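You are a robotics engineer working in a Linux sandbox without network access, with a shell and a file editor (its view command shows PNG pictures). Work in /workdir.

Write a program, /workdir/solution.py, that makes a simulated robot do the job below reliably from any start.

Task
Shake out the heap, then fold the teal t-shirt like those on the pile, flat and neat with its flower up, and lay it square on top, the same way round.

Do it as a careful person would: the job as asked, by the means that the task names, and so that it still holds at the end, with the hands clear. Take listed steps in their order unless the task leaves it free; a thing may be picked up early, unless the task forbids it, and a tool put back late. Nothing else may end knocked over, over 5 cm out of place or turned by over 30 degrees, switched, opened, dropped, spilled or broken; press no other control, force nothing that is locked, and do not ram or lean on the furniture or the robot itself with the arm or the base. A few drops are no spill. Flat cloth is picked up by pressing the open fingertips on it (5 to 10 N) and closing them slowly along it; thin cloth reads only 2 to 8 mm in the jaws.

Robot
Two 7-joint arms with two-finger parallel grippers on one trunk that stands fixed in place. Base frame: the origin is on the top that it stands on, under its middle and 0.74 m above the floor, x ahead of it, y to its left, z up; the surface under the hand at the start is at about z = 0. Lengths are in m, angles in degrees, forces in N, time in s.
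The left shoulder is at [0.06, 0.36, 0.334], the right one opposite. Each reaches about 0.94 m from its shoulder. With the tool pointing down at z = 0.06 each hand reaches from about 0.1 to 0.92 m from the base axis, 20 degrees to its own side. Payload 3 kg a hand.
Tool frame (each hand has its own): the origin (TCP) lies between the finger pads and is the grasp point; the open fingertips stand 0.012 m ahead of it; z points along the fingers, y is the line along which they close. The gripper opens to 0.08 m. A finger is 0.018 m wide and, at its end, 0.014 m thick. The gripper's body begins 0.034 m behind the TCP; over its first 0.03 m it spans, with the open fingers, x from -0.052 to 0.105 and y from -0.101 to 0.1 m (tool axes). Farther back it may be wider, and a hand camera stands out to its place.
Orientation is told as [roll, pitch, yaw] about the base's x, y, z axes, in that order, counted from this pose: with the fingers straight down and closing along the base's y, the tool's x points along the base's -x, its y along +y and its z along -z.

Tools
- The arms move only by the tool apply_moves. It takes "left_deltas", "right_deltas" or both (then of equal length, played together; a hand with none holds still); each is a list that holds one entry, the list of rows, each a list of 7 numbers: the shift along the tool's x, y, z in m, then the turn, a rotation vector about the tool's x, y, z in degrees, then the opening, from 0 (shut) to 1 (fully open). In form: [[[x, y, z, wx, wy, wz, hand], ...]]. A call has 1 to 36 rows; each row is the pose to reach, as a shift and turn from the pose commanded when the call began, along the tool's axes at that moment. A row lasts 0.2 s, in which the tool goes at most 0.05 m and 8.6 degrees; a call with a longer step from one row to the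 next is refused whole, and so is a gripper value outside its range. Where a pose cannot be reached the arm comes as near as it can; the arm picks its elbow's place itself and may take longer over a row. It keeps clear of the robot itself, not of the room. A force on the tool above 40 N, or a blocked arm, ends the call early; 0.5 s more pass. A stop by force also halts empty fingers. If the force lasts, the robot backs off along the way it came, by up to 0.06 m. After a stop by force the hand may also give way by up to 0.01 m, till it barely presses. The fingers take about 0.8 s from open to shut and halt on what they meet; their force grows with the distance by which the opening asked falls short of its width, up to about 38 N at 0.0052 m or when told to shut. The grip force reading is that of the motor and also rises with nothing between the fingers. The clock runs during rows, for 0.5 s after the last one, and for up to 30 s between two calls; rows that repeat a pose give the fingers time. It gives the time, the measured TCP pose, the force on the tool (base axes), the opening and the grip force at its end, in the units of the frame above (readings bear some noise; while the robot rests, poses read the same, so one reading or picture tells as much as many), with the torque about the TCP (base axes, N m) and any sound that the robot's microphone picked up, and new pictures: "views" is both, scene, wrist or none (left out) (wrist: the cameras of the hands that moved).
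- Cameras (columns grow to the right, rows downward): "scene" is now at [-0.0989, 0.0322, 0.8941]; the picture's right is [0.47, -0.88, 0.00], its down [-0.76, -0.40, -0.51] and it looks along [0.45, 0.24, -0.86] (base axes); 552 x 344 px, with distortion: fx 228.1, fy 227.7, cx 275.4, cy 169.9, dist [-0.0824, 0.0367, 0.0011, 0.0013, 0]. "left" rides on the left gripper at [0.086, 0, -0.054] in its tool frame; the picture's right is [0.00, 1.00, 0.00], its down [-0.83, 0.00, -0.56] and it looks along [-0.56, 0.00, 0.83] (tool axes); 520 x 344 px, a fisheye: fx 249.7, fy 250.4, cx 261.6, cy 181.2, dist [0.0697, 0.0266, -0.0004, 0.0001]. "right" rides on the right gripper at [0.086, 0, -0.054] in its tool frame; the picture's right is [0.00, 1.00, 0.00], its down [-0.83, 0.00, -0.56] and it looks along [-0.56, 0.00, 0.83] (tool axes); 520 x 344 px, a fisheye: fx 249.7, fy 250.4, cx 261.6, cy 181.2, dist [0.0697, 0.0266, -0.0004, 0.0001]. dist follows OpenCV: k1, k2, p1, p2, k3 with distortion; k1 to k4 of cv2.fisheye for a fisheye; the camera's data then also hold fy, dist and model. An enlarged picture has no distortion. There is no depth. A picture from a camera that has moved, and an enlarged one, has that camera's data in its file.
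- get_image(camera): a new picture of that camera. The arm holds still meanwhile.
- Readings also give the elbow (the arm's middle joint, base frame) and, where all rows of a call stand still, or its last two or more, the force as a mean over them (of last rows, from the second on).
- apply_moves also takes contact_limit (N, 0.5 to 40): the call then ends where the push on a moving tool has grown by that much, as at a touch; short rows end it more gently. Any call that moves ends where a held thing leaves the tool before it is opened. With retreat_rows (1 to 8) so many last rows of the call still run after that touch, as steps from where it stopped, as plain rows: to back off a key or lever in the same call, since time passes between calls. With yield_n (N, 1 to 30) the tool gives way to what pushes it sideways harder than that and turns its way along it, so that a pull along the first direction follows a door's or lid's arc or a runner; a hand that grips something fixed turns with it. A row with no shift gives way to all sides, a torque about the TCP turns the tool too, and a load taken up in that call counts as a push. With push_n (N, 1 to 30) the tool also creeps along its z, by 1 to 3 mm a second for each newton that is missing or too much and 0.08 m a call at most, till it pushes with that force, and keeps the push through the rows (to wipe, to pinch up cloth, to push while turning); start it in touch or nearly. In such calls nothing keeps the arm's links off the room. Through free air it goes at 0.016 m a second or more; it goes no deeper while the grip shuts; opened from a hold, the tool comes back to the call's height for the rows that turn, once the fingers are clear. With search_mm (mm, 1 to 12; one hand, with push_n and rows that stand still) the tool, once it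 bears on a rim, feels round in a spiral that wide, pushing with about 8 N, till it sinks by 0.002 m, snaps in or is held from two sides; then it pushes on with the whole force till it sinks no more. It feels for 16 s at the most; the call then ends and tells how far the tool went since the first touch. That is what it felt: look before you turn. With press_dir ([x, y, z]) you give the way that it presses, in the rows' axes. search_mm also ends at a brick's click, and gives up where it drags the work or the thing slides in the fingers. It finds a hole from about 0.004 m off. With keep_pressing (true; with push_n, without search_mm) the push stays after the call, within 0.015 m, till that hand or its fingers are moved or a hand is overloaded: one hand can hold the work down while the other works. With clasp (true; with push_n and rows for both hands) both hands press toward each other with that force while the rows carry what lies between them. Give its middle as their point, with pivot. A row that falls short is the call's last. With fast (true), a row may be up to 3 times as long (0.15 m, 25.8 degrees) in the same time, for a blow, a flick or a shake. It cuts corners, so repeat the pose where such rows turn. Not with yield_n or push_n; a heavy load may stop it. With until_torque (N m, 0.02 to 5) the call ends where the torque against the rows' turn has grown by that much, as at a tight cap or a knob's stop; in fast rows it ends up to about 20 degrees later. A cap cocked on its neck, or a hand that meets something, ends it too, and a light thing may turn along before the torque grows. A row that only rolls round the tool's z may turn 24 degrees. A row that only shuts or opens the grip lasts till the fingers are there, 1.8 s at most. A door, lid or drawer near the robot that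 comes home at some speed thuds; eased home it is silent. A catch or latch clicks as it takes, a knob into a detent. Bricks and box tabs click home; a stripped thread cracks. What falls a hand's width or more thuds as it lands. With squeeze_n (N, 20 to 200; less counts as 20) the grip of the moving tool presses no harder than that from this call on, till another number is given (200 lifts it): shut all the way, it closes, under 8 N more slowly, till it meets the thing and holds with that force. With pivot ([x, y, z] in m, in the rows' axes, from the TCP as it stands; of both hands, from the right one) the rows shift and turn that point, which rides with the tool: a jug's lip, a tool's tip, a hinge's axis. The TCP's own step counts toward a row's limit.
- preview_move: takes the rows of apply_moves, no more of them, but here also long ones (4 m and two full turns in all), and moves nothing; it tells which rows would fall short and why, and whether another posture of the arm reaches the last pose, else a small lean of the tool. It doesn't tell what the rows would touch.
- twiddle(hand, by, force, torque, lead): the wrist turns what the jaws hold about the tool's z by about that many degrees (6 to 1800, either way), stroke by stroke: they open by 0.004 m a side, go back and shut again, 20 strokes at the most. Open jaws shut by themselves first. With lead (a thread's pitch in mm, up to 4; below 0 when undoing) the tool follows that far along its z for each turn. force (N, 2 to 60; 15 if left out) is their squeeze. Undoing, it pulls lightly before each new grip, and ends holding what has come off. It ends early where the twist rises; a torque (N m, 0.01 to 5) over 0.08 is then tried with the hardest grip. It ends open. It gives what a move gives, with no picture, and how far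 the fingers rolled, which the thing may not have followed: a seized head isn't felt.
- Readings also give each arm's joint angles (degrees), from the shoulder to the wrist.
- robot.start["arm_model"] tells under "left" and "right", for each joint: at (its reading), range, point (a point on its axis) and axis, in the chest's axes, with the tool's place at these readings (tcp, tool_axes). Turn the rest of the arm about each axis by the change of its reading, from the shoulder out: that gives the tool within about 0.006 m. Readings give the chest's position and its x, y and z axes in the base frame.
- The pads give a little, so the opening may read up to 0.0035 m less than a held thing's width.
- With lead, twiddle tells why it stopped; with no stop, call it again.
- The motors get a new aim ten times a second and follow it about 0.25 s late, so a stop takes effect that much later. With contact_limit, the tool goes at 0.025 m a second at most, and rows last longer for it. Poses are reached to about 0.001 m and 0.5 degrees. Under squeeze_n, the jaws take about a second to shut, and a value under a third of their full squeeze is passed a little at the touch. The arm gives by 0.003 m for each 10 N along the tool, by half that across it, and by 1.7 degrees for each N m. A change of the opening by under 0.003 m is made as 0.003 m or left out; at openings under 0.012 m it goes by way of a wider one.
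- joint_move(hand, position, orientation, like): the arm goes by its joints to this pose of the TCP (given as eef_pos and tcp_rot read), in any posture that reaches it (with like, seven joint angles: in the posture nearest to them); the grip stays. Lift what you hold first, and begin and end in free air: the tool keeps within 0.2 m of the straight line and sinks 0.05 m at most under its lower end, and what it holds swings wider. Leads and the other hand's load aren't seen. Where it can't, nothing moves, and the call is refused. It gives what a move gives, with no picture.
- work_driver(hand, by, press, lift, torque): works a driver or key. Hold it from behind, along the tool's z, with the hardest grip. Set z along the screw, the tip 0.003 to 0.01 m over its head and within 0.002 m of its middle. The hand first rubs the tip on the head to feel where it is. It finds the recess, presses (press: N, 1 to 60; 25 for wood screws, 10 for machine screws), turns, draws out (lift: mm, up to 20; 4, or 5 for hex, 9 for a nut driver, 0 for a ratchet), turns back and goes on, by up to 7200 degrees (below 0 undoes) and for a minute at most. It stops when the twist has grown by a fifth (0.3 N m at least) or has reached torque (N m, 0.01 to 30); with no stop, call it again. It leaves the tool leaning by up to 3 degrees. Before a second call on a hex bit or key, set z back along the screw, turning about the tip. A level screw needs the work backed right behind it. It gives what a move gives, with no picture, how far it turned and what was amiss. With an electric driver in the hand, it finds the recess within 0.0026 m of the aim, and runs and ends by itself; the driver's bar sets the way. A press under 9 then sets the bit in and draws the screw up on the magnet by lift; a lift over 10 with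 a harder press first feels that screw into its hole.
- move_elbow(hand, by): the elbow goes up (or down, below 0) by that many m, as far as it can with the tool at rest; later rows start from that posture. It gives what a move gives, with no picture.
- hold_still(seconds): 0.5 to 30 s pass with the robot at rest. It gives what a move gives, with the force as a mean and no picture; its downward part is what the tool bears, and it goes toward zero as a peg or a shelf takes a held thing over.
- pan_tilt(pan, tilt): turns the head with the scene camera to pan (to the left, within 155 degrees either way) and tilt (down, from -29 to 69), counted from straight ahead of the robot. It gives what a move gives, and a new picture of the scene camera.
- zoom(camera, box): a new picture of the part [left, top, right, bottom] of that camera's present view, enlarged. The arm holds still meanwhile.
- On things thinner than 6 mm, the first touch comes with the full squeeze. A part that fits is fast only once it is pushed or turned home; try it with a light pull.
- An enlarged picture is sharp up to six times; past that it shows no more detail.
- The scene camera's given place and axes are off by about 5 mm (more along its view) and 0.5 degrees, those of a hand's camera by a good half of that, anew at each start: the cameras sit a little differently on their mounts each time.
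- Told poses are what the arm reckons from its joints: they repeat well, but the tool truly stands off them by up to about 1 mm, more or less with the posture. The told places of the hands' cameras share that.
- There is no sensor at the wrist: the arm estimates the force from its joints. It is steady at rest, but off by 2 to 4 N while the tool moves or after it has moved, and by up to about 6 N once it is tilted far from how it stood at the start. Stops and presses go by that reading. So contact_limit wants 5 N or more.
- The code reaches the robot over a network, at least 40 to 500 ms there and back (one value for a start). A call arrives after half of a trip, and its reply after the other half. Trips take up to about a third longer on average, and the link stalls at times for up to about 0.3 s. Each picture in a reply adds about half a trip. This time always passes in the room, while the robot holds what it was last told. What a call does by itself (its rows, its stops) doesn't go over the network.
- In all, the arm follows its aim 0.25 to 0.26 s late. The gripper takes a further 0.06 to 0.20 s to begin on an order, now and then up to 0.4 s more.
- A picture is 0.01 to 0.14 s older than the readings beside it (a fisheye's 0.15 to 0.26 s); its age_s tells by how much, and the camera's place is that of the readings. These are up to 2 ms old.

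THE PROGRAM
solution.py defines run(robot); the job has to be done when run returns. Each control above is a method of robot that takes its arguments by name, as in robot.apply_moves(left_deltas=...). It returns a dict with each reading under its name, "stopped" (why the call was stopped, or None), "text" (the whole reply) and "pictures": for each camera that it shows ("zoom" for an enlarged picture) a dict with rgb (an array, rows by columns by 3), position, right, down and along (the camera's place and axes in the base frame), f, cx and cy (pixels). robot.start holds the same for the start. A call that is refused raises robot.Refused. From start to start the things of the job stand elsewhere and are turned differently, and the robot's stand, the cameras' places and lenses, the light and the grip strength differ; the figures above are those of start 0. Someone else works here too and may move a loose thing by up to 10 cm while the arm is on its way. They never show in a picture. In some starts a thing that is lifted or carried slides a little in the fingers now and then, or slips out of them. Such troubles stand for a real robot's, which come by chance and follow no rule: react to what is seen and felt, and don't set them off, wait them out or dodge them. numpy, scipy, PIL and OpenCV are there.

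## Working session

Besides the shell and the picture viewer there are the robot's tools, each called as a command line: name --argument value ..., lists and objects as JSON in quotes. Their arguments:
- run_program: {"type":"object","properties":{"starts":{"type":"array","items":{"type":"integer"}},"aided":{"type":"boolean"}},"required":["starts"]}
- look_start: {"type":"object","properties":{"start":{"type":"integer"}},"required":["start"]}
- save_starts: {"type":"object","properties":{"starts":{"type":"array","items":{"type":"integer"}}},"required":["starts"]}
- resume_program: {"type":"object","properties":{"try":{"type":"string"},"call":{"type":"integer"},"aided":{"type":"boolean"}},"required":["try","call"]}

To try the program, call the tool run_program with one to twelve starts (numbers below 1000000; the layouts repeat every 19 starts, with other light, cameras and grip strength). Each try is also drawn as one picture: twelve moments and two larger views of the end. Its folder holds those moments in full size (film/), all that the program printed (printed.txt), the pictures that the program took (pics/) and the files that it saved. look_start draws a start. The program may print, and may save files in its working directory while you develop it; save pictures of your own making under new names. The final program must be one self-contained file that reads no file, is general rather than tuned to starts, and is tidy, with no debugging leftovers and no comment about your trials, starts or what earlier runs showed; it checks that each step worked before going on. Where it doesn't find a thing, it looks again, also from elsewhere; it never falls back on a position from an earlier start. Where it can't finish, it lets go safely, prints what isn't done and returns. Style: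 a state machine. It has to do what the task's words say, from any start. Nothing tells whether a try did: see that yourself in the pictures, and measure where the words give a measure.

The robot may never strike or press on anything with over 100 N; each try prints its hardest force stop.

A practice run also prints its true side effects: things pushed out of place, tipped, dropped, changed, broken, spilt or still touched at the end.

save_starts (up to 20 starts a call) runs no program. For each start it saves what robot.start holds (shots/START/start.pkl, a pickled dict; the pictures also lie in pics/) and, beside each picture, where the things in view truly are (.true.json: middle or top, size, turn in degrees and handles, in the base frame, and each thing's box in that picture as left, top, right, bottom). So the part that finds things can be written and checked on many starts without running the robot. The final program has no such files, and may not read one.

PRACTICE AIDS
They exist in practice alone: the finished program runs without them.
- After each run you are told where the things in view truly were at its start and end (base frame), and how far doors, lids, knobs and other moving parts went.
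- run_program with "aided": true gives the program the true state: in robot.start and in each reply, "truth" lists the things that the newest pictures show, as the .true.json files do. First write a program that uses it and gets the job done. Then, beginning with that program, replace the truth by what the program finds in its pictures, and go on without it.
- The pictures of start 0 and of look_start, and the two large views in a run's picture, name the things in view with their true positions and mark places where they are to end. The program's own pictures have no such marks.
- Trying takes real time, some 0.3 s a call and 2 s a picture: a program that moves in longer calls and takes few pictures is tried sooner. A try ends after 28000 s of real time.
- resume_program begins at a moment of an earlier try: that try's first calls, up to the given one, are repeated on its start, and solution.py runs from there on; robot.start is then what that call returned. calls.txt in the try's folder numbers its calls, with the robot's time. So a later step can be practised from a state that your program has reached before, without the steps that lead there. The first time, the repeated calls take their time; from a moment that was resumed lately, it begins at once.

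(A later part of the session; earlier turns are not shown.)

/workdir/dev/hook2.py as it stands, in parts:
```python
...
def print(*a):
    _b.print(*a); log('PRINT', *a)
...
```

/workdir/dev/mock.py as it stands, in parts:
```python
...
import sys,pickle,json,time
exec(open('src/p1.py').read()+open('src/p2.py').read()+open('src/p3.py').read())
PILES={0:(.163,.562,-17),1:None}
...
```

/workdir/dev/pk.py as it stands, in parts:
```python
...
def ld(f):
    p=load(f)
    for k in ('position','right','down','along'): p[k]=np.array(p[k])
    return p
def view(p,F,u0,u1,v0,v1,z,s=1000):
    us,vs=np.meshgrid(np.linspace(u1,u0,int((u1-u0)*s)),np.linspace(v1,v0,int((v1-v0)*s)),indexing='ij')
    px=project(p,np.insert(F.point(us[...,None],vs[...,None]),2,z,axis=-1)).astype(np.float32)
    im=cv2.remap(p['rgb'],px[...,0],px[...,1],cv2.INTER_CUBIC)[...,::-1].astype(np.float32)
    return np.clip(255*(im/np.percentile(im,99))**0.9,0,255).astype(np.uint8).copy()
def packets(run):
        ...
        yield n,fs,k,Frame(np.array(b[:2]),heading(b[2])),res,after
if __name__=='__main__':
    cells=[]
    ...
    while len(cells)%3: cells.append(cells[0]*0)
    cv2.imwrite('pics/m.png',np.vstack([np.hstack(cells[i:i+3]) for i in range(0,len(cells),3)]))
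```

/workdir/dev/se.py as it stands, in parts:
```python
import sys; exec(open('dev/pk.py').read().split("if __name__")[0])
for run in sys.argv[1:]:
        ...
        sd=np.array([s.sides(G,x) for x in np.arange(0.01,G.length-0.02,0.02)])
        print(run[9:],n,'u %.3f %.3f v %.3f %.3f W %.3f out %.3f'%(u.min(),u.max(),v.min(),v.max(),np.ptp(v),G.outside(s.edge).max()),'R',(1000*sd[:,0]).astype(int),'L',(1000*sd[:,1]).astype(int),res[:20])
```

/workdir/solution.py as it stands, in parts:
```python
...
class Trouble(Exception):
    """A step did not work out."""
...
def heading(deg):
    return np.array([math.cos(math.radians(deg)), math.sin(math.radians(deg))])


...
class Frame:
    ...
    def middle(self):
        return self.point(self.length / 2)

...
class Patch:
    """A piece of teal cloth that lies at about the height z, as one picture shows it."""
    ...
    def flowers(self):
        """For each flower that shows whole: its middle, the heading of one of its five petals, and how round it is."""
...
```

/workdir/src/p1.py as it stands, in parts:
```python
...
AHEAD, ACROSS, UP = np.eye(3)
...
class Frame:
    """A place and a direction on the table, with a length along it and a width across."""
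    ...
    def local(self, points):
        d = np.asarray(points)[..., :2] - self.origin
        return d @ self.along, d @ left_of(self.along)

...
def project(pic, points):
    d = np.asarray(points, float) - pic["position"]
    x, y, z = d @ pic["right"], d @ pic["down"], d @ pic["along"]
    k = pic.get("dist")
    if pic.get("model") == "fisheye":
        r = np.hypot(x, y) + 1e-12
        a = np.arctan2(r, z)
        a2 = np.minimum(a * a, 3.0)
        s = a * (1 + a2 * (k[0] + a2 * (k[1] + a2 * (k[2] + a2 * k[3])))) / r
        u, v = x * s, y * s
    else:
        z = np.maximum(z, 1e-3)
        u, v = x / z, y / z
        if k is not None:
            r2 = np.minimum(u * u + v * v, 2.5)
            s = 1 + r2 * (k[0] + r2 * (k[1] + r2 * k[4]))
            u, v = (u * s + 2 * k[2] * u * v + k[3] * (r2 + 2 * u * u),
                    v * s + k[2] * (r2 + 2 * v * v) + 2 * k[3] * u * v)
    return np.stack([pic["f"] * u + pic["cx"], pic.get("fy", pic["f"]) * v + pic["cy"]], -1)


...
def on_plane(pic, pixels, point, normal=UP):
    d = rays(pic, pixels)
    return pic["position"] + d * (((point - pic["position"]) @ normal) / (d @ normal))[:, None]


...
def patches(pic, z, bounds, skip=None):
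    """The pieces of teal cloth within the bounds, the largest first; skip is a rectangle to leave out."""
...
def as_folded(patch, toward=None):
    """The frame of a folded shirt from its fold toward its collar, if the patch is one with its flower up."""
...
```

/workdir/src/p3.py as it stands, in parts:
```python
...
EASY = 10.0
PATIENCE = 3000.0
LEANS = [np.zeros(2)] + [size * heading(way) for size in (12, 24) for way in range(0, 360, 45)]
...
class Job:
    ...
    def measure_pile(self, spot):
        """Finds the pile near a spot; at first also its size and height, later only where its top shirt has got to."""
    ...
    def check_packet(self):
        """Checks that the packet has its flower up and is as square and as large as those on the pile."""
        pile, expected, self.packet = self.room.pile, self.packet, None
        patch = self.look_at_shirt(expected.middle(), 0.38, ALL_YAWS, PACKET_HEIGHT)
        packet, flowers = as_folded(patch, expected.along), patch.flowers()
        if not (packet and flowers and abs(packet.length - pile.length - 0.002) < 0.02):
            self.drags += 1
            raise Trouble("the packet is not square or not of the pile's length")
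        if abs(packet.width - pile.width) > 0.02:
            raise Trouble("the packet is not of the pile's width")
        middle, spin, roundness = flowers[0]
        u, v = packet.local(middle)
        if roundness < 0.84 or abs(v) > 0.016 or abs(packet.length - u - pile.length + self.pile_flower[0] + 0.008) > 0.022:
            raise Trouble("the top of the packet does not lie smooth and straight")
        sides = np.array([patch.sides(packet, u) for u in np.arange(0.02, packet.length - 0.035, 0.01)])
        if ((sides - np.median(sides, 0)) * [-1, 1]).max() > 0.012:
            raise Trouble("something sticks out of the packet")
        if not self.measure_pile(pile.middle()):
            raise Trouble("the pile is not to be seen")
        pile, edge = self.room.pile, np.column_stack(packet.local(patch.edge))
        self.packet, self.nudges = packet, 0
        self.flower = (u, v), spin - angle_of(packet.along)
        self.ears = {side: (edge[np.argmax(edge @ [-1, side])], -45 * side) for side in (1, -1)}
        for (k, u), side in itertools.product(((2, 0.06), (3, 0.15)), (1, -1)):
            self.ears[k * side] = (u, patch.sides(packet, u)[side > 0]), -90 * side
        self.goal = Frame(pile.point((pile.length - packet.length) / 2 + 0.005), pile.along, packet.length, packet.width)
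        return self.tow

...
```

```bash
cd /workdir; cat > /tmp/sh.py <<'E'
import sys; exec(open('dev/pk.py').read().split("if __name__")[0])
for run in sys.argv[1:]:
    for n,fs,k,B,res,after in packets(run):
        p=ld(fs[k+2]); pa=patches(p,0.021,Frame(np.array([0.2,B.origin[1]]),AHEAD[:2],0.6,0.5))[0]
        F=as_folded(pa,-B.along)
        if F is None: continue
        us,vs=F.local(pa.edge)
        r=[[us[s*vs>w].max() for s in (1,-1)] for w in (0.03,0.05)]
        print(run[9:],n,'L %.3f'%F.length,np.round(1000*(F.length-np.array(r))).astype(int).tolist(),res[:60])
E
python3 /tmp/sh.py $(cd runs; ls -d 047_* 046_*) 2>&1 | tail -40
```

```text
133 0 L 0.225 [[3, 0], [3, 8]] check_stack: the packet does not lie smooth and square on th
133 1 L 0.222 [[3, 0], [8, 5]] The shirt lies folded on the pile.
135 0 L 0.230 [[2, 0], [4, 8]] check_stack: the packet does not lie smooth and square on th
135 1 L 0.227 [[0, 3], [3, 9]] check_packet: the top of the packet does not lie smooth and 
135 2 L 0.232 [[18, 0], [18, 7]] check_packet: the top of the packet does not lie smooth and 
137 0 L 0.236 [[6, 0], [6, 9]] The shirt lies folded on the pile.
138 0 L 0.223 [[3, 0], [12, 0]] check_packet: the top of the packet does not lie smooth and 
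140 0 L 0.198 [[1, 0], [1, 2]] check_packet: the packet is not of the pile's size
140 1 L 0.239 [[4, 0], [6, 2]] check_packet: the packet is not of the pile's size
140 2 L 0.217 [[16, 0], [16, 1]] check_packet: the packet is not of the pile's size
141 0 L 0.238 [[4, 0], [11, 0]] The shirt lies folded on the pile.
143 0 L 0.236 [[14, 0], [23, 5]] check_packet: the packet is not square
143 1 L 0.229 [[7, 0], [8, 4]] check_stack: the packet does not lie smooth and square on th
145 0 L 0.227 [[9, 0], [18, 3]] check_packet: the top of the packet does not lie smooth and 
146 0 L 0.226 [[0, 2], [1, 10]] The shirt lies folded on the pile.
148 0 L 0.238 [[2, 0], [7, 10]] check_stack: the packet does not lie smooth and square on th
149 0 L 0.226 [[6, 0], [6, 0]] check_packet: the top of the packet does not lie smooth and 
149 1 L 0.231 [[0, 1], [9, 2]] The shirt lies folded on the pile.
150 0 L 0.234 [[16, 0], [17, 0]] The shirt lies folded on the pile.
140 0 L 0.238 [[14, 0], [16, 10]] The shirt lies folded on the pile.
153 0 L 0.228 [[37, 1], [42, 9]] The shirt lies folded on the pile.
155 0 L 0.237 [[3, 0], [13, 9]] The shirt lies folded on the pile.
156 0 L 0.228 [[3, 0], [6, 8]] The shirt lies folded on the pile.
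160 0 L 0.231 [[5, 0], [16, 6]] The shirt lies folded on the pile.
161 0 L 0.233 [[5, 0], [5, 8]] check_packet: the top of the packet does not lie smooth and 
163 0 L 0.215 [[3, 0], [8, 0]] The shirt lies folded on the pile.
166 0 L 0.231 [[6, 0], [7, 9]] The shirt lies folded on the pile.
167 0 L 0.236 [[7, 0], [8, 5]] The shirt lies folded on the pile.
```

```bash
cd /workdir; python3 - <<'E'
s=open('src/p3.py').read()
old='''            raise Trouble("something sticks out of the packet")
        if not self.measure_pile(pile.middle()):
            raise Trouble("the pile is not to be seen")
        pile, edge = self.room.pile, np.column_stack(packet.local(patch.edge))
        self.packet, self.nudges = packet, 0
'''
new='''            raise Trouble("something sticks out of the packet")
        edge = np.column_stack(packet.local(patch.edge))
        if min(edge[side * edge[:, 1] > 0.05, 0].max() for side in (1, -1)) < packet.length - 0.03:
            raise Trouble("a shoulder lies turned back")
        if not self.measure_pile(pile.middle()):
            raise Trouble("the pile is not to be seen")
        pile, self.packet, self.nudges = self.room.pile, packet, 0
'''
assert old in s
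open('src/p3.py','w').write(s.replace(old,new))
E
python3 dev/build.py; cp solution.py /tmp/final_3000.py; cp solution.py dev/final_3000.txt; sed -i 's/^PATIENCE = 3000.0/PATIENCE = 950.0/' solution.py; diff solution.py /tmp/final_3000.py
(OMP_NUM_THREADS=1 python3 dev/mock.py F 10 | cut -c1-120 & OMP_NUM_THREADS=1 python3 dev/mock.py F 17 | cut -c1-120; wait); python3 -m pyflakes solution.py 2>/dev/null; grep -n "log(\|open(" solution.py
```

```text
850c850
< PATIENCE = 950.0
---
> PATIENCE = 3000.0
   release tow [('left', [0.21, 0.248, 0.072], 4, 43)]
10 F turned 4 9 ok t=287 calls=149 middle=-0.20 top=0.042 {'arms': (0.022, 'fold_side'), 'wall': (0.022, 'fold_side'), '
   release tow [('left', [0.129, 0.67, 0.072], 14, 31)]
17 F turned 4 4 ok t=272 calls=142 middle=0.00 top=0.042 {'arms': (0.021, 'fold_half'), 'wall': (0.016, 'survey'), 'q6':
225:        colour = np.log(cv2.GaussianBlur(pic["rgb"].astype(np.float32), (0, 0), 0.8) + 4)
328:        cuts = np.log(green + 4).reshape(5, -1, len(us)).mean(1)
```

run_program --starts '[200,201,202,203,204,205,206,207,208,209,210,211]'

```text
start 200: the program ran to its end; ended at 405 s after 188 calls; force stops 0; side effects: none; picture: runs/048_start200/film.png
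truly, at the start (base frame, m): teal t-shirt middle [0.209, -0.187, 0.035], its own corners (two of the hem, then the upper outer ends) [[0.216, -0.143, 0.001], [0.236, -0.193, 0.002], [0.219, -0.302, 0.001], [0.151, -0.147, 0.001]], the middle of its top edge [0.208, -0.216, 0.056], 18% lying open
truly, at the end (base frame, m): teal t-shirt middle [0.226, 0.149, 0.054], its own corners (two of the hem, then the upper outer ends) [[0.308, 0.136, 0.053], [0.231, 0.073, 0.057], [0.27, 0.108, 0.055], [0.271, 0.183, 0.05]], the middle of its top edge [0.337, 0.117, 0.036], 29% lying open; purple cloth middle [0.517, 0.384, 0.016], its own corners [[0.483, 0.496, 0.001], [0.429, 0.361, 0.013], [0.491, 0.226, 0.022], [0.628, 0.407, 0.001]], 37% lying open; folded teal t-shirt middle [0.223, 0.155, 0.031], turned -111.0 degrees; folded teal t-shirt middle [0.233, 0.157, 0.01], turned -114.0 degrees
truly, parts that move: window handle turns from 0 (shut) to 90 (open) degrees: 0 at the start, 0 to 0 on the way, 0 at the end
The shirt lies folded on the pile.

start 201: the program ran to its end; ended at 271 s after 131 calls; force stops 0; side effects: none; picture: runs/048_start201/film.png
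truly, at the start (base frame, m): teal t-shirt middle [0.212, 0.109, 0.032], its own corners (two of the hem, then the upper outer ends) [[0.133, 0.105, 0.001], [0.205, 0.114, 0.001], [0.261, 0.011, 0.001], [0.157, 0.186, 0.001]], the middle of its top edge [0.296, 0.087, 0.005], 20% lying open; window handle middle [0.779, -0.094, 0.587], turned to 0.0 degrees (shut 0.0, open 90.0); folded teal t-shirt middle [0.248, 0.52, 0.031], turned -97.0 degrees; purple cloth middle [0.518, 0.683, 0.016], its own corners [[0.483, 0.795, 0.001], [0.429, 0.661, 0.013], [0.491, 0.526, 0.022], [0.628, 0.707, 0.001]], 37% lying open; folded teal t-shirt middle [0.258, 0.516, 0.01], turned -99.0 degrees
truly, at the end (base frame, m): teal t-shirt middle [0.255, 0.514, 0.056], its own corners (two of the hem, then the upper outer ends) [[0.325, 0.524, 0.048], [0.32, 0.472, 0.054], [0.268, 0.46, 0.051], [0.3, 0.541, 0.053]], the middle of its top edge [0.361, 0.476, 0.036], 26% lying open; folded teal t-shirt middle [0.248, 0.52, 0.031], turned -97.0 degrees; folded teal t-shirt middle [0.258, 0.516, 0.01], turned -99.0 degrees
truly, parts that move: window handle turns from 0 (shut) to 90 (open) degrees: 0 at the start, 0 to 0 on the way, 0 at the end
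The shirt lies folded on the pile.

start 202: the program ran to its end; ended at 981 s after 419 calls; force stops 0; side effects: none; picture: runs/048_start202/film.png
truly, at the start (base frame, m): teal t-shirt middle [0.209, -0.187, 0.035], its own corners (two of the hem, then the upper outer ends) [[0.216, -0.143, 0.001], [0.236, -0.193, 0.002], [0.219, -0.302, 0.001], [0.151, -0.147, 0.001]], the middle of its top edge [0.208, -0.216, 0.056], 18% lying open
truly, at the end (base frame, m): teal t-shirt middle [0.416, -0.237, 0.007], its own corners (two of the hem, then the upper outer ends) [[0.292, -0.028, 0.009], [0.582, -0.065, 0.002], [0.595, -0.358, 0.023], [0.272, -0.242, 0.019]], the middle of its top edge [0.38, -0.268, 0.018], 66% lying open; purple cloth middle [0.517, 0.384, 0.016], its own corners [[0.483, 0.496, 0.001], [0.429, 0.361, 0.013], [0.491, 0.226, 0.022], [0.628, 0.407, 0.001]], 37% lying open; folded teal t-shirt middle [0.245, 0.171, 0.031], turned -83.0 degrees; folded teal t-shirt middle [0.258, 0.179, 0.01], turned -86.0 degrees; window handle middle [0.779, -0.393, 0.587], turned to 0.0 degrees (shut 0.0, open 90.0)
truly, parts that move: window handle turns from 0 (shut) to 90 (open) degrees: 0 at the start, 0 to 0 on the way, 0 at the end
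check_stack: the packet does not lie smooth and square on the pile
check_stack: the packet does not lie smooth and square on the pile
Not done: the shirt does not lie folded on the pile.

start 203: the program ran to its end; ended at 315 s after 131 calls; force stops 0; side effects: none; picture: runs/048_start203/film.png
truly, at the start (base frame, m): teal t-shirt middle [0.212, 0.109, 0.032], its own corners (two of the hem, then the upper outer ends) [[0.133, 0.105, 0.001], [0.205, 0.114, 0.001], [0.261, 0.011, 0.001], [0.157, 0.186, 0.001]], the middle of its top edge [0.296, 0.087, 0.005], 20% lying open; folded teal t-shirt middle [0.183, 0.562, 0.031], turned -95.0 degrees; folded teal t-shirt middle [0.193, 0.56, 0.01], turned -98.0 degrees; purple cloth middle [0.518, 0.683, 0.016], its own corners [[0.483, 0.795, 0.001], [0.429, 0.661, 0.013], [0.491, 0.526, 0.022], [0.628, 0.707, 0.001]], 37% lying open
truly, at the end (base frame, m): teal t-shirt middle [0.187, 0.558, 0.054], its own corners (two of the hem, then the upper outer ends) [[0.264, 0.566, 0.052], [0.272, 0.521, 0.051], [0.214, 0.518, 0.051], [0.201, 0.61, 0.051]], the middle of its top edge [0.298, 0.545, 0.04], 28% lying open
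truly, parts that move: window handle turns from 0 (shut) to 90 (open) degrees: 0 at the start, 0 to 0 on the way, 0 at the end
The shirt lies folded on the pile.

start 204: the program ran to its end; ended at 395 s after 167 calls; force stops 0; side effects: none; picture: runs/048_start204/film.png
truly, at the start (base frame, m): teal t-shirt middle [0.209, -0.187, 0.035], its own corners (two of the hem, then the upper outer ends) [[0.216, -0.143, 0.001], [0.236, -0.193, 0.002], [0.219, -0.302, 0.001], [0.151, -0.147, 0.001]], the middle of its top edge [0.208, -0.216, 0.056], 18% lying open
truly, at the end (base frame, m): teal t-shirt middle [0.241, 0.159, 0.055], its own corners (two of the hem, then the upper outer ends) [[0.32, 0.161, 0.051], [0.301, 0.086, 0.055], [0.285, 0.156, 0.048], [0.262, 0.242, 0.045]], the middle of its top edge [0.351, 0.166, 0.041], 29% lying open; purple cloth middle [0.517, 0.384, 0.016], its own corners [[0.483, 0.496, 0.001], [0.429, 0.361, 0.013], [0.491, 0.226, 0.022], [0.628, 0.407, 0.001]], 37% lying open; folded teal t-shirt middle [0.237, 0.148, 0.031], turned -90.0 degrees; folded teal t-shirt middle [0.248, 0.149, 0.01], turned -94.0 degrees; window handle middle [0.779, -0.393, 0.587], turned to 0.0 degrees (shut 0.0, open 90.0)
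truly, parts that move: window handle turns from 0 (shut) to 90 (open) degrees: 0 at the start, 0 to 0 on the way, 0 at the end
The shirt lies folded on the pile.

start 205: the program ran to its end; ended at 333 s after 151 calls; force stops 0; side effects: none; picture: runs/048_start205/film.png
truly, at the start (base frame, m): teal t-shirt middle [0.106, 0.091, 0.032], its own corners (two of the hem, then the upper outer ends) [[0.185, 0.095, 0.001], [0.113, 0.086, 0.001], [0.057, 0.189, 0.001], [0.161, 0.014, 0.001]], the middle of its top edge [0.022, 0.113, 0.005], 21% lying open; purple cloth middle [0.417, 0.684, 0.016], its own corners [[0.383, 0.796, 0.001], [0.329, 0.661, 0.013], [0.391, 0.526, 0.022], [0.528, 0.707, 0.001]], 37% lying open; folded teal t-shirt middle [0.106, 0.573, 0.031], turned -121.0 degrees; folded teal t-shirt middle [0.115, 0.576, 0.01], turned -123.0 degrees
truly, at the end (base frame, m): teal t-shirt middle [0.118, 0.595, 0.054], its own corners (two of the hem, then the upper outer ends) [[0.181, 0.587, 0.05], [0.125, 0.523, 0.056], [0.14, 0.546, 0.054], [0.193, 0.632, 0.048]], the middle of its top edge [0.212, 0.524, 0.028], 28% lying open; window handle middle [0.679, -0.093, 0.587], turned to 0.0 degrees (shut 0.0, open 90.0)
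truly, parts that move: window handle turns from 0 (shut) to 90 (open) degrees: 0 at the start, 0 to 0 on the way, 0 at the end
The shirt lies folded on the pile.

start 206: the program ran to its end; ended at 453 s after 195 calls; force stops 0; side effects: none; picture: runs/048_start206/film.png
truly, at the start (base frame, m): teal t-shirt middle [0.212, -0.191, 0.032], its own corners (two of the hem, then the upper outer ends) [[0.133, -0.195, 0.001], [0.205, -0.186, 0.001], [0.262, -0.289, 0.001], [0.157, -0.114, 0.001]], the middle of its top edge [0.296, -0.213, 0.005], 20% lying open; folded teal t-shirt middle [0.233, 0.139, 0.031], turned -97.0 degrees
truly, at the end (base frame, m): teal t-shirt middle [0.234, 0.144, 0.055], its own corners (two of the hem, then the upper outer ends) [[0.325, 0.147, 0.052], [0.282, 0.088, 0.053], [0.243, 0.103, 0.061], [0.27, 0.199, 0.051]], the middle of its top edge [0.348, 0.132, 0.039], 28% lying open; purple cloth middle [0.517, 0.384, 0.016], its own corners [[0.483, 0.496, 0.001], [0.429, 0.361, 0.013], [0.491, 0.226, 0.022], [0.628, 0.407, 0.001]], 37% lying open; folded teal t-shirt middle [0.232, 0.14, 0.031], turned -96.0 degrees; folded teal t-shirt middle [0.243, 0.136, 0.01], turned -99.0 degrees; window handle middle [0.779, -0.393, 0.587], turned to 0.0 degrees (shut 0.0, open 90.0)
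truly, parts that move: window handle turns from 0 (shut) to 90 (open) degrees: 0 at the start, 0 to 0 on the way, 0 at the end
spread_by_hem: a pinch failed: a move was stopped (stopped in row 11 (left hand): the held thing left the tool; the commanded pose is now the measured one)
The shirt lies folded on the pile.

start 207: the program ran to its end; ended at 303 s after 151 calls; force stops 1, the hardest at 40 N; side effects: none; picture: runs/048_start207/film.png
truly, at the start (base frame, m): teal t-shirt middle [0.112, 0.109, 0.032], its own corners (two of the hem, then the upper outer ends) [[0.033, 0.105, 0.001], [0.105, 0.114, 0.001], [0.161, 0.011, 0.001], [0.057, 0.186, 0.001]], the middle of its top edge [0.196, 0.087, 0.005], 20% lying open; purple cloth middle [0.417, 0.684, 0.016], its own corners [[0.383, 0.796, 0.001], [0.329, 0.661, 0.013], [0.391, 0.526, 0.022], [0.528, 0.707, 0.001]], 37% lying open; folded teal t-shirt middle [0.16, 0.569, 0.031], turned -98.0 degrees; folded teal t-shirt middle [0.17, 0.565, 0.01], turned -100.0 degrees
truly, at the end (base frame, m): teal t-shirt middle [0.148, 0.569, 0.054], its own corners (two of the hem, then the upper outer ends) [[0.211, 0.586, 0.05], [0.222, 0.543, 0.055], [0.163, 0.532, 0.058], [0.203, 0.567, 0.05]], the middle of its top edge [0.253, 0.539, 0.046], 28% lying open; window handle middle [0.679, -0.093, 0.587], turned to 0.0 degrees (shut 0.0, open 90.0)
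truly, parts that move: window handle turns from 0 (shut) to 90 (open) degrees: 0 at the start, 0 to 0 on the way, 0 at the end
fold_half: a pinch failed: a move was stopped (stopped in row 11 (left hand): the force on the tool passed its limit at 40 N (the readings are from after the stop); the commanded pose is now the measured one)
The shirt lies folded on the pile.

start 208: the program ran to its end; ended at 971 s after 444 calls; force stops 0; side effects: none; picture: runs/048_start208/film.png
truly, at the start (base frame, m): teal t-shirt middle [0.209, 0.087, 0.035], its own corners (two of the hem, then the upper outer ends) [[0.202, 0.043, 0.001], [0.182, 0.093, 0.002], [0.199, 0.203, 0.001], [0.267, 0.047, 0.001]], the middle of its top edge [0.21, 0.117, 0.056], 18% lying open; folded teal t-shirt middle [0.25, 0.513, 0.031], turned -107.0 degrees; folded teal t-shirt middle [0.26, 0.514, 0.01], turned -109.0 degrees; purple cloth middle [0.517, 0.684, 0.016], its own corners [[0.483, 0.796, 0.001], [0.429, 0.661, 0.013], [0.491, 0.526, 0.022], [0.628, 0.707, 0.001]], 37% lying open
truly, at the end (base frame, m): teal t-shirt middle [0.252, 0.506, 0.054], its own corners (two of the hem, then the upper outer ends) [[0.325, 0.507, 0.048], [0.309, 0.482, 0.053], [0.258, 0.403, 0.047], [0.301, 0.558, 0.053]], the middle of its top edge [0.364, 0.467, 0.032], 27% lying open; folded teal t-shirt middle [0.25, 0.513, 0.031], turned -106.0 degrees; folded teal t-shirt middle [0.26, 0.514, 0.01], turned -109.0 degrees
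truly, parts that move: window handle turns from 0 (shut) to 90 (open) degrees: 0 at the start, 0 to 0 on the way, 0 at the end
fold_side: the sides are not folded to the pile's width
check_stack: the packet does not lie smooth and square on the pile
Not done: the shirt does not lie folded on the pile.

start 209: the program ran to its end; ended at 315 s after 142 calls; force stops 0; side effects: none; picture: runs/048_start209/film.png
truly, at the start (base frame, m): teal t-shirt middle [0.209, 0.113, 0.035], its own corners (two of the hem, then the upper outer ends) [[0.216, 0.157, 0.001], [0.236, 0.107, 0.002], [0.219, -0.002, 0.001], [0.151, 0.153, 0.001]], the middle of its top edge [0.208, 0.084, 0.056], 18% lying open; purple cloth middle [0.517, 0.684, 0.016], its own corners [[0.483, 0.796, 0.001], [0.429, 0.661, 0.013], [0.491, 0.526, 0.022], [0.628, 0.707, 0.001]], 37% lying open; folded teal t-shirt middle [0.163, 0.562, 0.031], turned -107.0 degrees
truly, at the end (base frame, m): teal t-shirt middle [0.158, 0.562, 0.054], its own corners (two of the hem, then the upper outer ends) [[0.257, 0.536, 0.051], [0.209, 0.475, 0.049], [0.195, 0.496, 0.049], [0.162, 0.646, 0.05]], the middle of its top edge [0.268, 0.546, 0.056], 29% lying open
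truly, parts that move: window handle turns from 0 (shut) to 90 (open) degrees: 0 at the start, 0 to 0 on the way, 0 at the end
The shirt lies folded on the pile.

start 210: the program ran to its end; ended at 844 s after 366 calls; force stops 0; side effects: none; picture: runs/048_start210/film.png
truly, at the start (base frame, m): teal t-shirt middle [0.209, 0.113, 0.035], its own corners (two of the hem, then the upper outer ends) [[0.216, 0.157, 0.001], [0.236, 0.107, 0.002], [0.219, -0.002, 0.001], [0.151, 0.153, 0.001]], the middle of its top edge [0.208, 0.084, 0.056], 18% lying open; folded teal t-shirt middle [0.249, 0.513, 0.031], turned -102.0 degrees; purple cloth middle [0.517, 0.684, 0.016], its own corners [[0.483, 0.796, 0.001], [0.429, 0.661, 0.013], [0.491, 0.526, 0.022], [0.628, 0.707, 0.001]], 37% lying open; folded teal t-shirt middle [0.258, 0.511, 0.01], turned -104.0 degrees
truly, at the end (base frame, m): teal t-shirt middle [0.242, 0.511, 0.054], its own corners (two of the hem, then the upper outer ends) [[0.328, 0.509, 0.051], [0.305, 0.459, 0.05], [0.277, 0.467, 0.051], [0.278, 0.573, 0.058]], the middle of its top edge [0.348, 0.485, 0.043], 26% lying open; folded teal t-shirt middle [0.248, 0.513, 0.031], turned -101.0 degrees; folded teal t-shirt middle [0.258, 0.511, 0.01], turned -104.0 degrees
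truly, parts that move: window handle turns from 0 (shut) to 90 (open) degrees: 0 at the start, 0 to 0 on the way, 0 at the end
examine: the hem does not come to lie open
examine: the hem does not come to lie open
turn_over: a pinch failed: a move was stopped (stopped in row 11 (right hand): the held thing left the tool; the commanded pose is now the measured one)
The shirt lies folded on the pile.

start 211: the program ran to its end; ended at 577 s after 246 calls; force stops 0; side effects: none; picture: runs/048_start211/film.png
truly, at the start (base frame, m): teal t-shirt middle [0.209, 0.113, 0.035], its own corners (two of the hem, then the upper outer ends) [[0.216, 0.157, 0.001], [0.236, 0.107, 0.002], [0.219, -0.003, 0.001], [0.151, 0.153, 0.001]], the middle of its top edge [0.208, 0.083, 0.056], 18% lying open; folded teal t-shirt middle [0.226, 0.519, 0.031], turned -84.0 degrees; folded teal t-shirt middle [0.238, 0.527, 0.01], turned -87.0 degrees; purple cloth middle [0.518, 0.683, 0.016], its own corners [[0.483, 0.795, 0.001], [0.429, 0.661, 0.013], [0.491, 0.526, 0.022], [0.628, 0.707, 0.001]], 37% lying open
truly, at the end (base frame, m): teal t-shirt middle [0.224, 0.522, 0.054], its own corners (two of the hem, then the upper outer ends) [[0.301, 0.546, 0.051], [0.308, 0.501, 0.051], [0.244, 0.548, 0.063], [0.267, 0.529, 0.046]], the middle of its top edge [0.34, 0.534, 0.045], 27% lying open; folded teal t-shirt middle [0.226, 0.519, 0.031], turned -84.0 degrees; folded teal t-shirt middle [0.238, 0.527, 0.01], turned -87.0 degrees
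truly, parts that move: window handle turns from 0 (shut) to 90 (open) degrees: 0 at the start, 0 to 0 on the way, 0 at the end
examine: the hem does not come to lie open
spread_by_sleeves: a pinch failed: a move was stopped (stopped in row 11 (left hand): the held thing left the tool; the commanded pose is now the measured one)
The shirt lies folded on the pile.
```

```bash
cd /workdir; cp dev/final_3000.txt solution.py; cat > dev/fin.py <<'E'
# final hand-camera view of each run, rectified about the true pile: fin.py
import sys; exec(open('dev/pk.py').read().split("if __name__")[0])
P={200:(.223,.155,-111),201:(.248,.52,-97),202:(.245,.171,-83),203:(.183,.562,-95),204:(.237,.148,-90),205:(.106,.573,-121),206:(.232,.14,-96),207:(.16,.569,-98),208:(.25,.513,-106),209:(.163,.562,-107),210:(.248,.513,-101),211:(.226,.519,-84)}
ims=[]
for s,(x,y,a) in P.items():
    fs=[f for f in sorted(glob.glob(f'runs/048_start{s}/pics/*.png')) if 'scene' not in f and 'zoom' not in f]
    G=Frame(np.array([x,y]),heading(a+90)); pic=ld(fs[-1])
    im=view(pic,G,-0.16,0.16,-0.15,0.15,0.052,1400)
    c=np.array([210,224]); h=np.array([0.189,0.229])*700
    cv2.rectangle(im,tuple((c-h).astype(int).tolist()),tuple((c+h).astype(int).tolist()),(0,0,255),1)
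    try:
        st=min(patches(pic,0.052,Frame(np.array([-0.12,0.05]),AHEAD[:2],0.8,1.6)),key=lambda p:np.linalg.norm(p.centre-G.origin)); u,v=G.local(st.edge)
        print(s,fs[-1][-14:],'u %.3f %.3f v %.3f %.3f'%(u.min(),u.max(),v.min(),v.max()),[(np.round(G.local(m),3).tolist(),round(r,2)) for m,_,r in Patch(pic,st.outline,0.063).flowers()])
    except Exception as e: print(s,e)
    cv2.putText(im,str(s),(3,20),0,.7,(0,0,255),2); ims.append(im)
cv2.imwrite('pics/m.png',np.vstack([np.hstack(ims[i:i+4]) for i in range(0,len(ims),4)]))
E
python3 dev/fin.py
```

```text
200 /224_right.png u -0.106 0.122 v -0.105 0.098 [([-0.016, 0.004], 0.94)]
201 s/159_left.png u -0.105 0.120 v -0.102 0.087 [([-0.011, -0.019], 0.89)]
202 /464_right.png u -0.102 0.116 v -0.108 0.084 [([-0.034, -0.014], 0.97)]
203 s/161_left.png u -0.104 0.122 v -0.097 0.089 [([-0.017, -0.01], 0.91)]
204 /203_right.png u -0.105 0.120 v -0.093 0.112 [([-0.022, 0.021], 0.95)]
205 s/184_left.png u -0.109 0.122 v -0.087 0.112 [([-0.013, 0.012], 0.99)]
206 /231_right.png u -0.098 0.125 v -0.091 0.105 [([-0.013, 0.023], 0.98)]
207 s/183_left.png u -0.126 0.105 v -0.101 0.109 [([-0.031, -0.019], 0.9)]
208 s/480_left.png u -0.104 0.137 v -0.094 0.108 [([0.001, 0.017], 0.9)]
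209 s/173_left.png u -0.108 0.115 v -0.115 0.095 [([-0.033, 0.013], 0.95)]
210 s/414_left.png u -0.106 0.110 v -0.102 0.090 [([-0.034, -0.007], 0.95)]
211 s/285_left.png u -0.107 0.120 v -0.092 0.102 [([-0.024, 0.001], 0.88)]
```

View /workdir/pics/m.png

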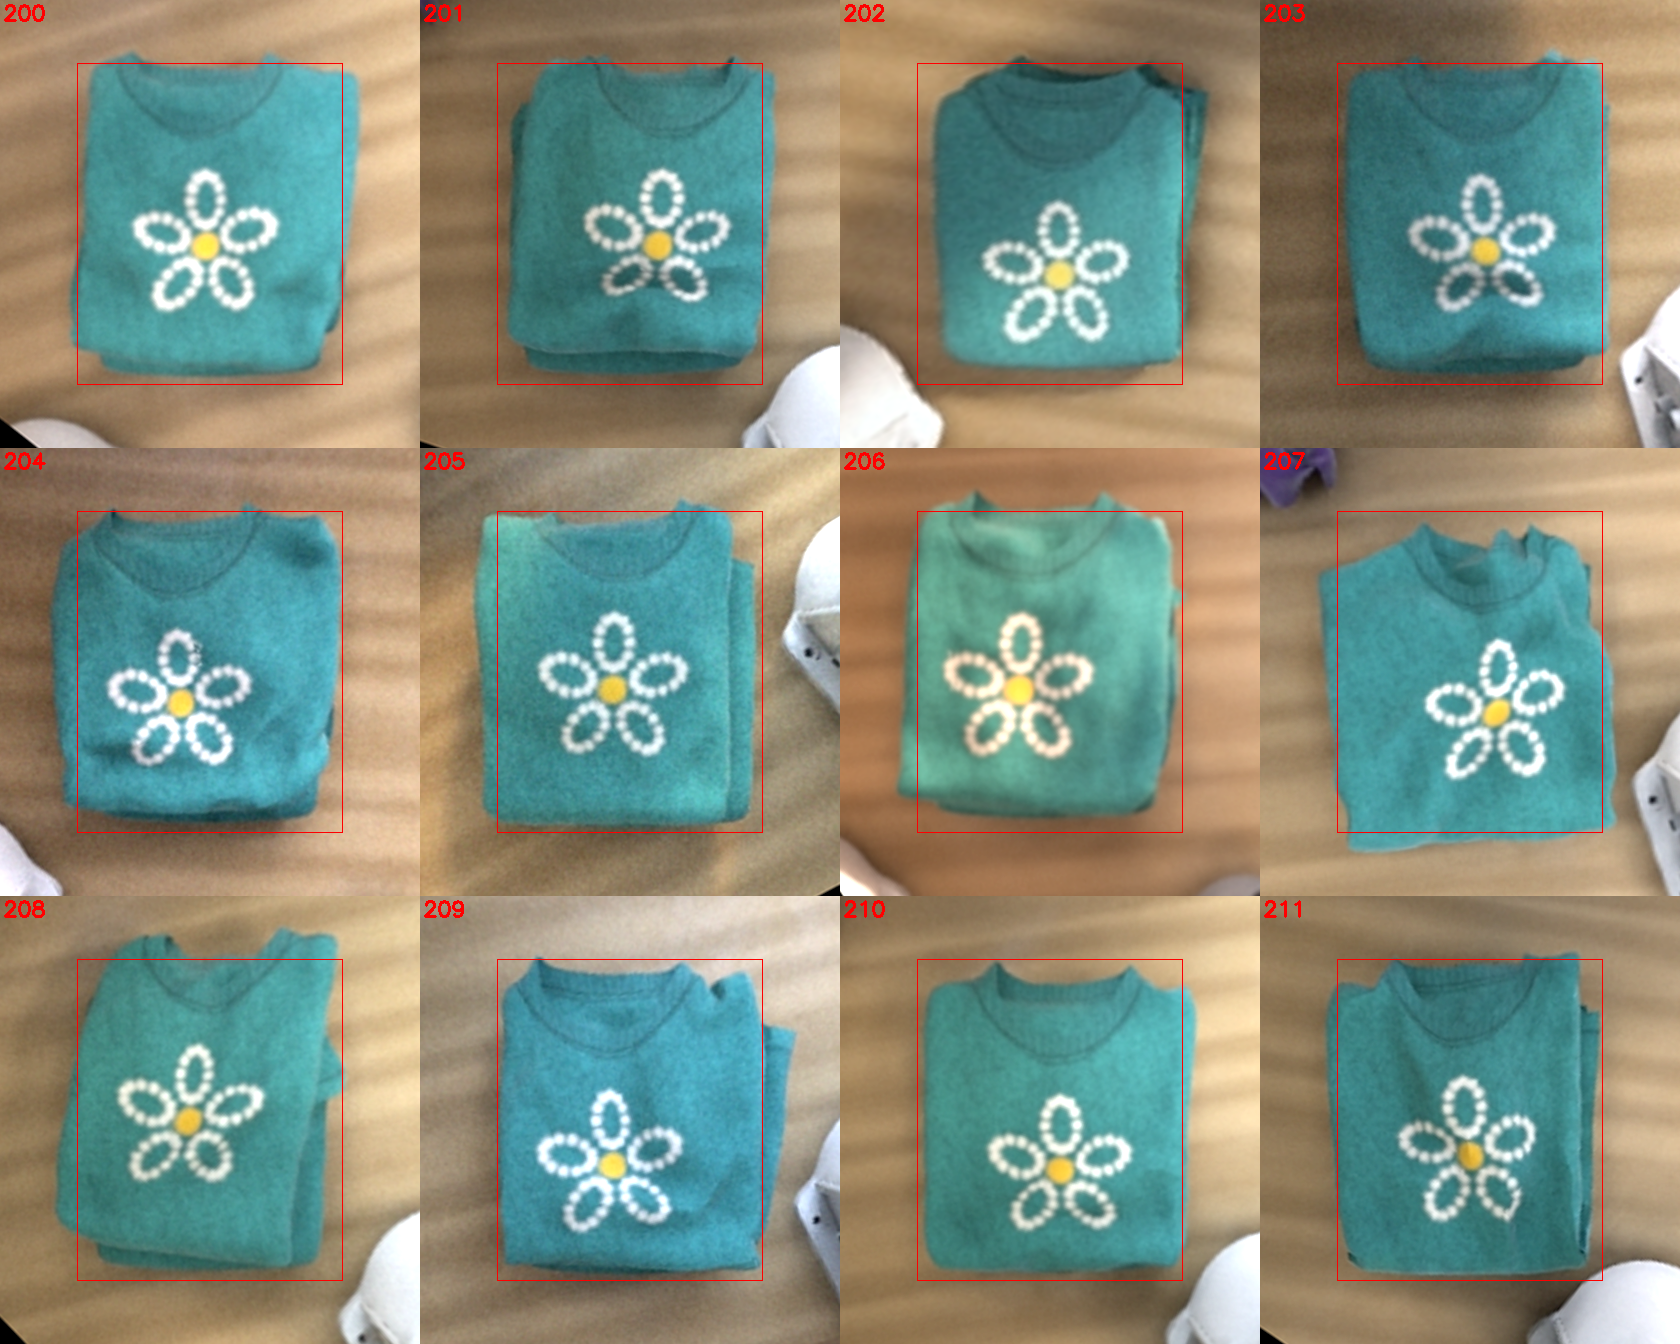

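```bash
cd /workdir; cat > dev/seq.py <<'E'
# all overhead hand views of a run: seq.py out run pilex piley yaw
import sys; exec(open('dev/pk.py').read().split("if __name__")[0])
P={202:(.245,.171,-83),208:(.25,.513,-106)}
ims=[]
for s,(x,y,a) in P.items():
    G=Frame(np.array([x,y]),heading(a+90))
    for f in [f for f in sorted(glob.glob(f'runs/048_start{s}/pics/*.png')) if 'scene' not in f and 'zoom' not in f][6:]:
        pic=ld(f); p=pic['position']
        if not(0.3<p[2]<0.5 and pic['along'][2]<-0.75): continue
        ps=patches(pic,0.052,Frame(np.array([-0.12,0.05]),AHEAD[:2],0.9,1.6))
        sight=on_plane(pic,np.array([[260.,230.]]),0.04*UP)[0,:2]
        if not ps: continue
        st=min(ps,key=lambda q:np.linalg.norm(q.centre-p[:2]))
        near=np.linalg.norm(st.centre-G.origin)<0.1
        if near:
            im=view(pic,G,-0.16,0.18,-0.16,0.16,0.052,1000); c=np.array([160,180]); h=np.array([0.189,0.229])*500
            cv2.rectangle(im,tuple((c-h).astype(int).tolist()),tuple((c+h).astype(int).tolist()),(0,0,255),1)
            u,v=G.local(st.edge); print(s,f[-14:],'u %.3f %.3f v %.3f %.3f W %.3f'%(u.min(),u.max(),v.min(),v.max(),np.ptp(v)),[(np.round(G.local(m),3).tolist(),round(r,2)) for m,_,r in Patch(pic,st.outline,0.063).flowers()])
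        elif st.flower_area>0.001 and st.area<0.07: im=view(pic,Frame(st.centre,AHEAD[:2]),-0.16,0.18,-0.16,0.16,0.021,1000)
        else: continue
        cv2.putText(im,str(s)+f[-14:-4],(3,20),0,.6,(0,0,255),2); ims.append(cv2.resize(im,(300,320)))
while len(ims)%6: ims.append(ims[0]*0)
cv2.imwrite('pics/m.png',np.vstack([np.hstack(ims[i:i+6]) for i in range(0,len(ims),6)]))
ims=[]
for s in (210,211):
    for f in [f for f in sorted(glob.glob(f'runs/048_start{s}/pics/*.png')) if 'scene' not in f and 'zoom' not in f]:
        pic=ld(f); p=pic['position']
        if p[2]>0.51 and pic['along'][2]<-0.75:
            im=view(pic,Frame(np.array([0.42,0.0]),AHEAD[:2]),-0.3,0.3,-0.33,0.33,0.006,450); cv2.putText(im,str(s)+f[-14:-4],(3,20),0,.6,(0,0,255),2); ims.append(im)
while len(ims)%6: ims.append(ims[0]*0)
cv2.imwrite('pics/m2.png',np.vstack([np.hstack(ims[i:i+6]) for i in range(0,len(ims),6)]))
E
python3 dev/seq.py; sed -n 372,420p src/p1.py; sed -n 320,335p src/p1.py
```

```text
202 /175_right.png u -0.105 0.103 v -0.088 0.084 W 0.172 [([-0.041, 0.001], 0.99)]
202 /186_right.png u -0.102 0.161 v -0.090 0.128 W 0.219 [([0.012, 0.038], 0.87)]
202 /197_right.png u -0.106 0.128 v -0.098 0.117 W 0.216 [([-0.016, 0.021], 0.88)]
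202 /208_right.png u -0.116 0.130 v -0.105 0.099 W 0.204 [([-0.024, 0.009], 0.82)]
202 /216_right.png u -0.116 0.131 v -0.104 0.099 W 0.204 [([-0.024, 0.01], 0.8)]
202 /219_right.png u -0.116 0.132 v -0.111 0.127 W 0.238 [([-0.021, 0.015], 0.71)]
202 /328_right.png u -0.104 0.104 v -0.086 0.086 W 0.172 [([-0.04, 0.002], 0.99)]
202 /339_right.png u -0.103 0.169 v -0.089 0.134 W 0.224 [([0.027, 0.061], 0.87)]
202 /349_right.png u -0.122 0.124 v -0.089 0.123 W 0.213 [([-0.031, 0.018], 0.93)]
202 /360_right.png u -0.119 0.125 v -0.095 0.120 W 0.215 [([-0.02, 0.008], 0.86)]
202 /371_right.png u -0.115 0.130 v -0.103 0.115 W 0.218 [([-0.014, 0.002], 0.82)]
202 /378_right.png u -0.115 0.130 v -0.103 0.114 W 0.217 [([-0.014, 0.002], 0.82)]
202 /381_right.png u -0.120 0.131 v -0.113 0.125 W 0.238 [([-0.015, 0.007], 0.8)]
208 s/153_left.png u -0.105 0.101 v -0.084 0.087 W 0.171 [([-0.041, 0.002], 0.99)]
208 s/272_left.png u -0.105 0.101 v -0.084 0.087 W 0.170 [([-0.041, 0.002], 0.99)]
208 s/283_left.png u -0.105 0.140 v -0.082 0.115 W 0.198 [([-0.01, 0.025], 0.78)]
208 s/295_left.png u -0.107 0.115 v -0.090 0.102 W 0.192 [([-0.03, 0.011], 0.86)]
208 s/302_left.png u -0.105 0.116 v -0.090 0.101 W 0.191 [([-0.031, 0.012], 0.86)]
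208 /305_right.png u -0.097 0.126 v -0.122 0.131 W 0.253 []
208 s/470_left.png u -0.105 0.101 v -0.084 0.087 W 0.170 [([-0.041, 0.002], 0.99)]
208 s/480_left.png u -0.104 0.137 v -0.094 0.108 W 0.202 [([0.001, 0.017], 0.9)]

def as_body(patch, toward, reach):
    """The frame of a shirt from the middle of its hem, if it lies open for so far that way from the hem."""
    frame = Frame(patch.centre, unit(toward))
    steps = np.arange(0.05, reach, 0.01)
    slope = offset = 0.0
    for _ in range(4):
        frame = Frame(frame.point(0, offset), unit(frame.along + np.clip(slope, -0.3, 0.3) * left_of(frame.along)))
        hem = np.array([patch.end(frame, v) for v in np.arange(-0.1, 0.101, 0.02)])
        if np.isnan(hem).any():
            return None
        frame.origin = frame.point(np.median(hem))
        sides = np.array([patch.sides(frame, u) for u in steps])
        slope, offset = np.polyfit(steps, sides.mean(1), 1)
    widths = sides[:, 1] - sides[:, 0]
    frame.width, frame.length = np.median(widths), frame.local(patch.edge)[0].max()
    straight = np.abs(hem - np.polyval(np.polyfit(range(len(hem)), hem, 1), range(len(hem)))).max() < 0.015
    even = 0.25 < widths.min() and widths.max() < 0.36 and np.ptp(widths) < 0.06
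    return frame if straight and even and np.ptp(hem) < 0.06 else None


def open_hem(patch):
    """The frame of a shirt from its hem, whichever way that lies, if it lies open."""
    frames = [frame for way in range(0, 360, 30) if (frame := as_body(patch, heading(way), 0.16))]
    frame = max(frames, key=patch.seam, default=None)
    return frame if frame and patch.seam(frame) > 0.028 else None


# ---------------------------------------------------------------- hanging cloth

def hanging_outline(pic, grip):
    """The outline of the teal patch that lies most along the plumb line under the grip."""
    plumb = project(pic, grip - np.linspace(0.03, 0.4, 38)[:, None] * UP)
    best, most = None, 0
    for c in outlines(teal(pic["rgb"]))[:4]:
        if cv2.contourArea(c) > 400:
            score = sample(cv2.dilate(filled(c, pic["rgb"].shape), disc(12)), plumb).sum()
            if score > most:
                best, most = c, score
    return best


def low_tips(pic, outline, grip):
    """Rays to the downward tips of a hanging outline, the lowest first."""
    z = on_plane(pic, outline, grip, unit((grip - pic["position"]) * [1, 1, 0]))[:, 2]
    around = np.min([np.roll(z, k) for k in range(-18, 19)], axis=0)
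    tips = [i for i in np.argsort(z) if z[i] <= around[i] and z[i] < z.min() + 0.06]
    return [rays(pic, outline[(np.abs(outline - outline[i]).max(1) < 12) & (z < z[i] + 0.002)].mean(0))[0]
            for i in tips[:4]]
    def seam(self, frame):
        """How plainly a dark seam runs along the edge where the frame begins."""
        vs, us = np.arange(-0.1, 0.101, 0.02), np.arange(0.002, 0.027, 0.002)
        ends = np.polyfit(vs, [self.end(frame, v) for v in vs], 4)
        vs = np.arange(-0.1, 0.1, 0.004)
        points = frame.point((np.polyval(ends, vs)[:, None] + us)[..., None], vs[:, None, None])
        pixels = project(self.pic, np.insert(points, 2, self.z, axis=-1)).astype(np.float32)
        green = cv2.remap(self.pic["rgb"][..., 1].astype(np.float32), pixels[..., 0], pixels[..., 1], cv2.INTER_LINEAR)
        cuts = np.log(green + 4).reshape(5, -1, len(us)).mean(1)
        return np.median((np.minimum(cuts[:, :-4], cuts[:, 4:]) - cuts[:, 2:-2]).max(1))


def patches(pic, z, bounds, skip=None):
    """The pieces of teal cloth within the bounds, the largest first; skip is a rectangle to leave out."""
    mask = teal(pic["rgb"])
    where = np.argwhere(mask)
```

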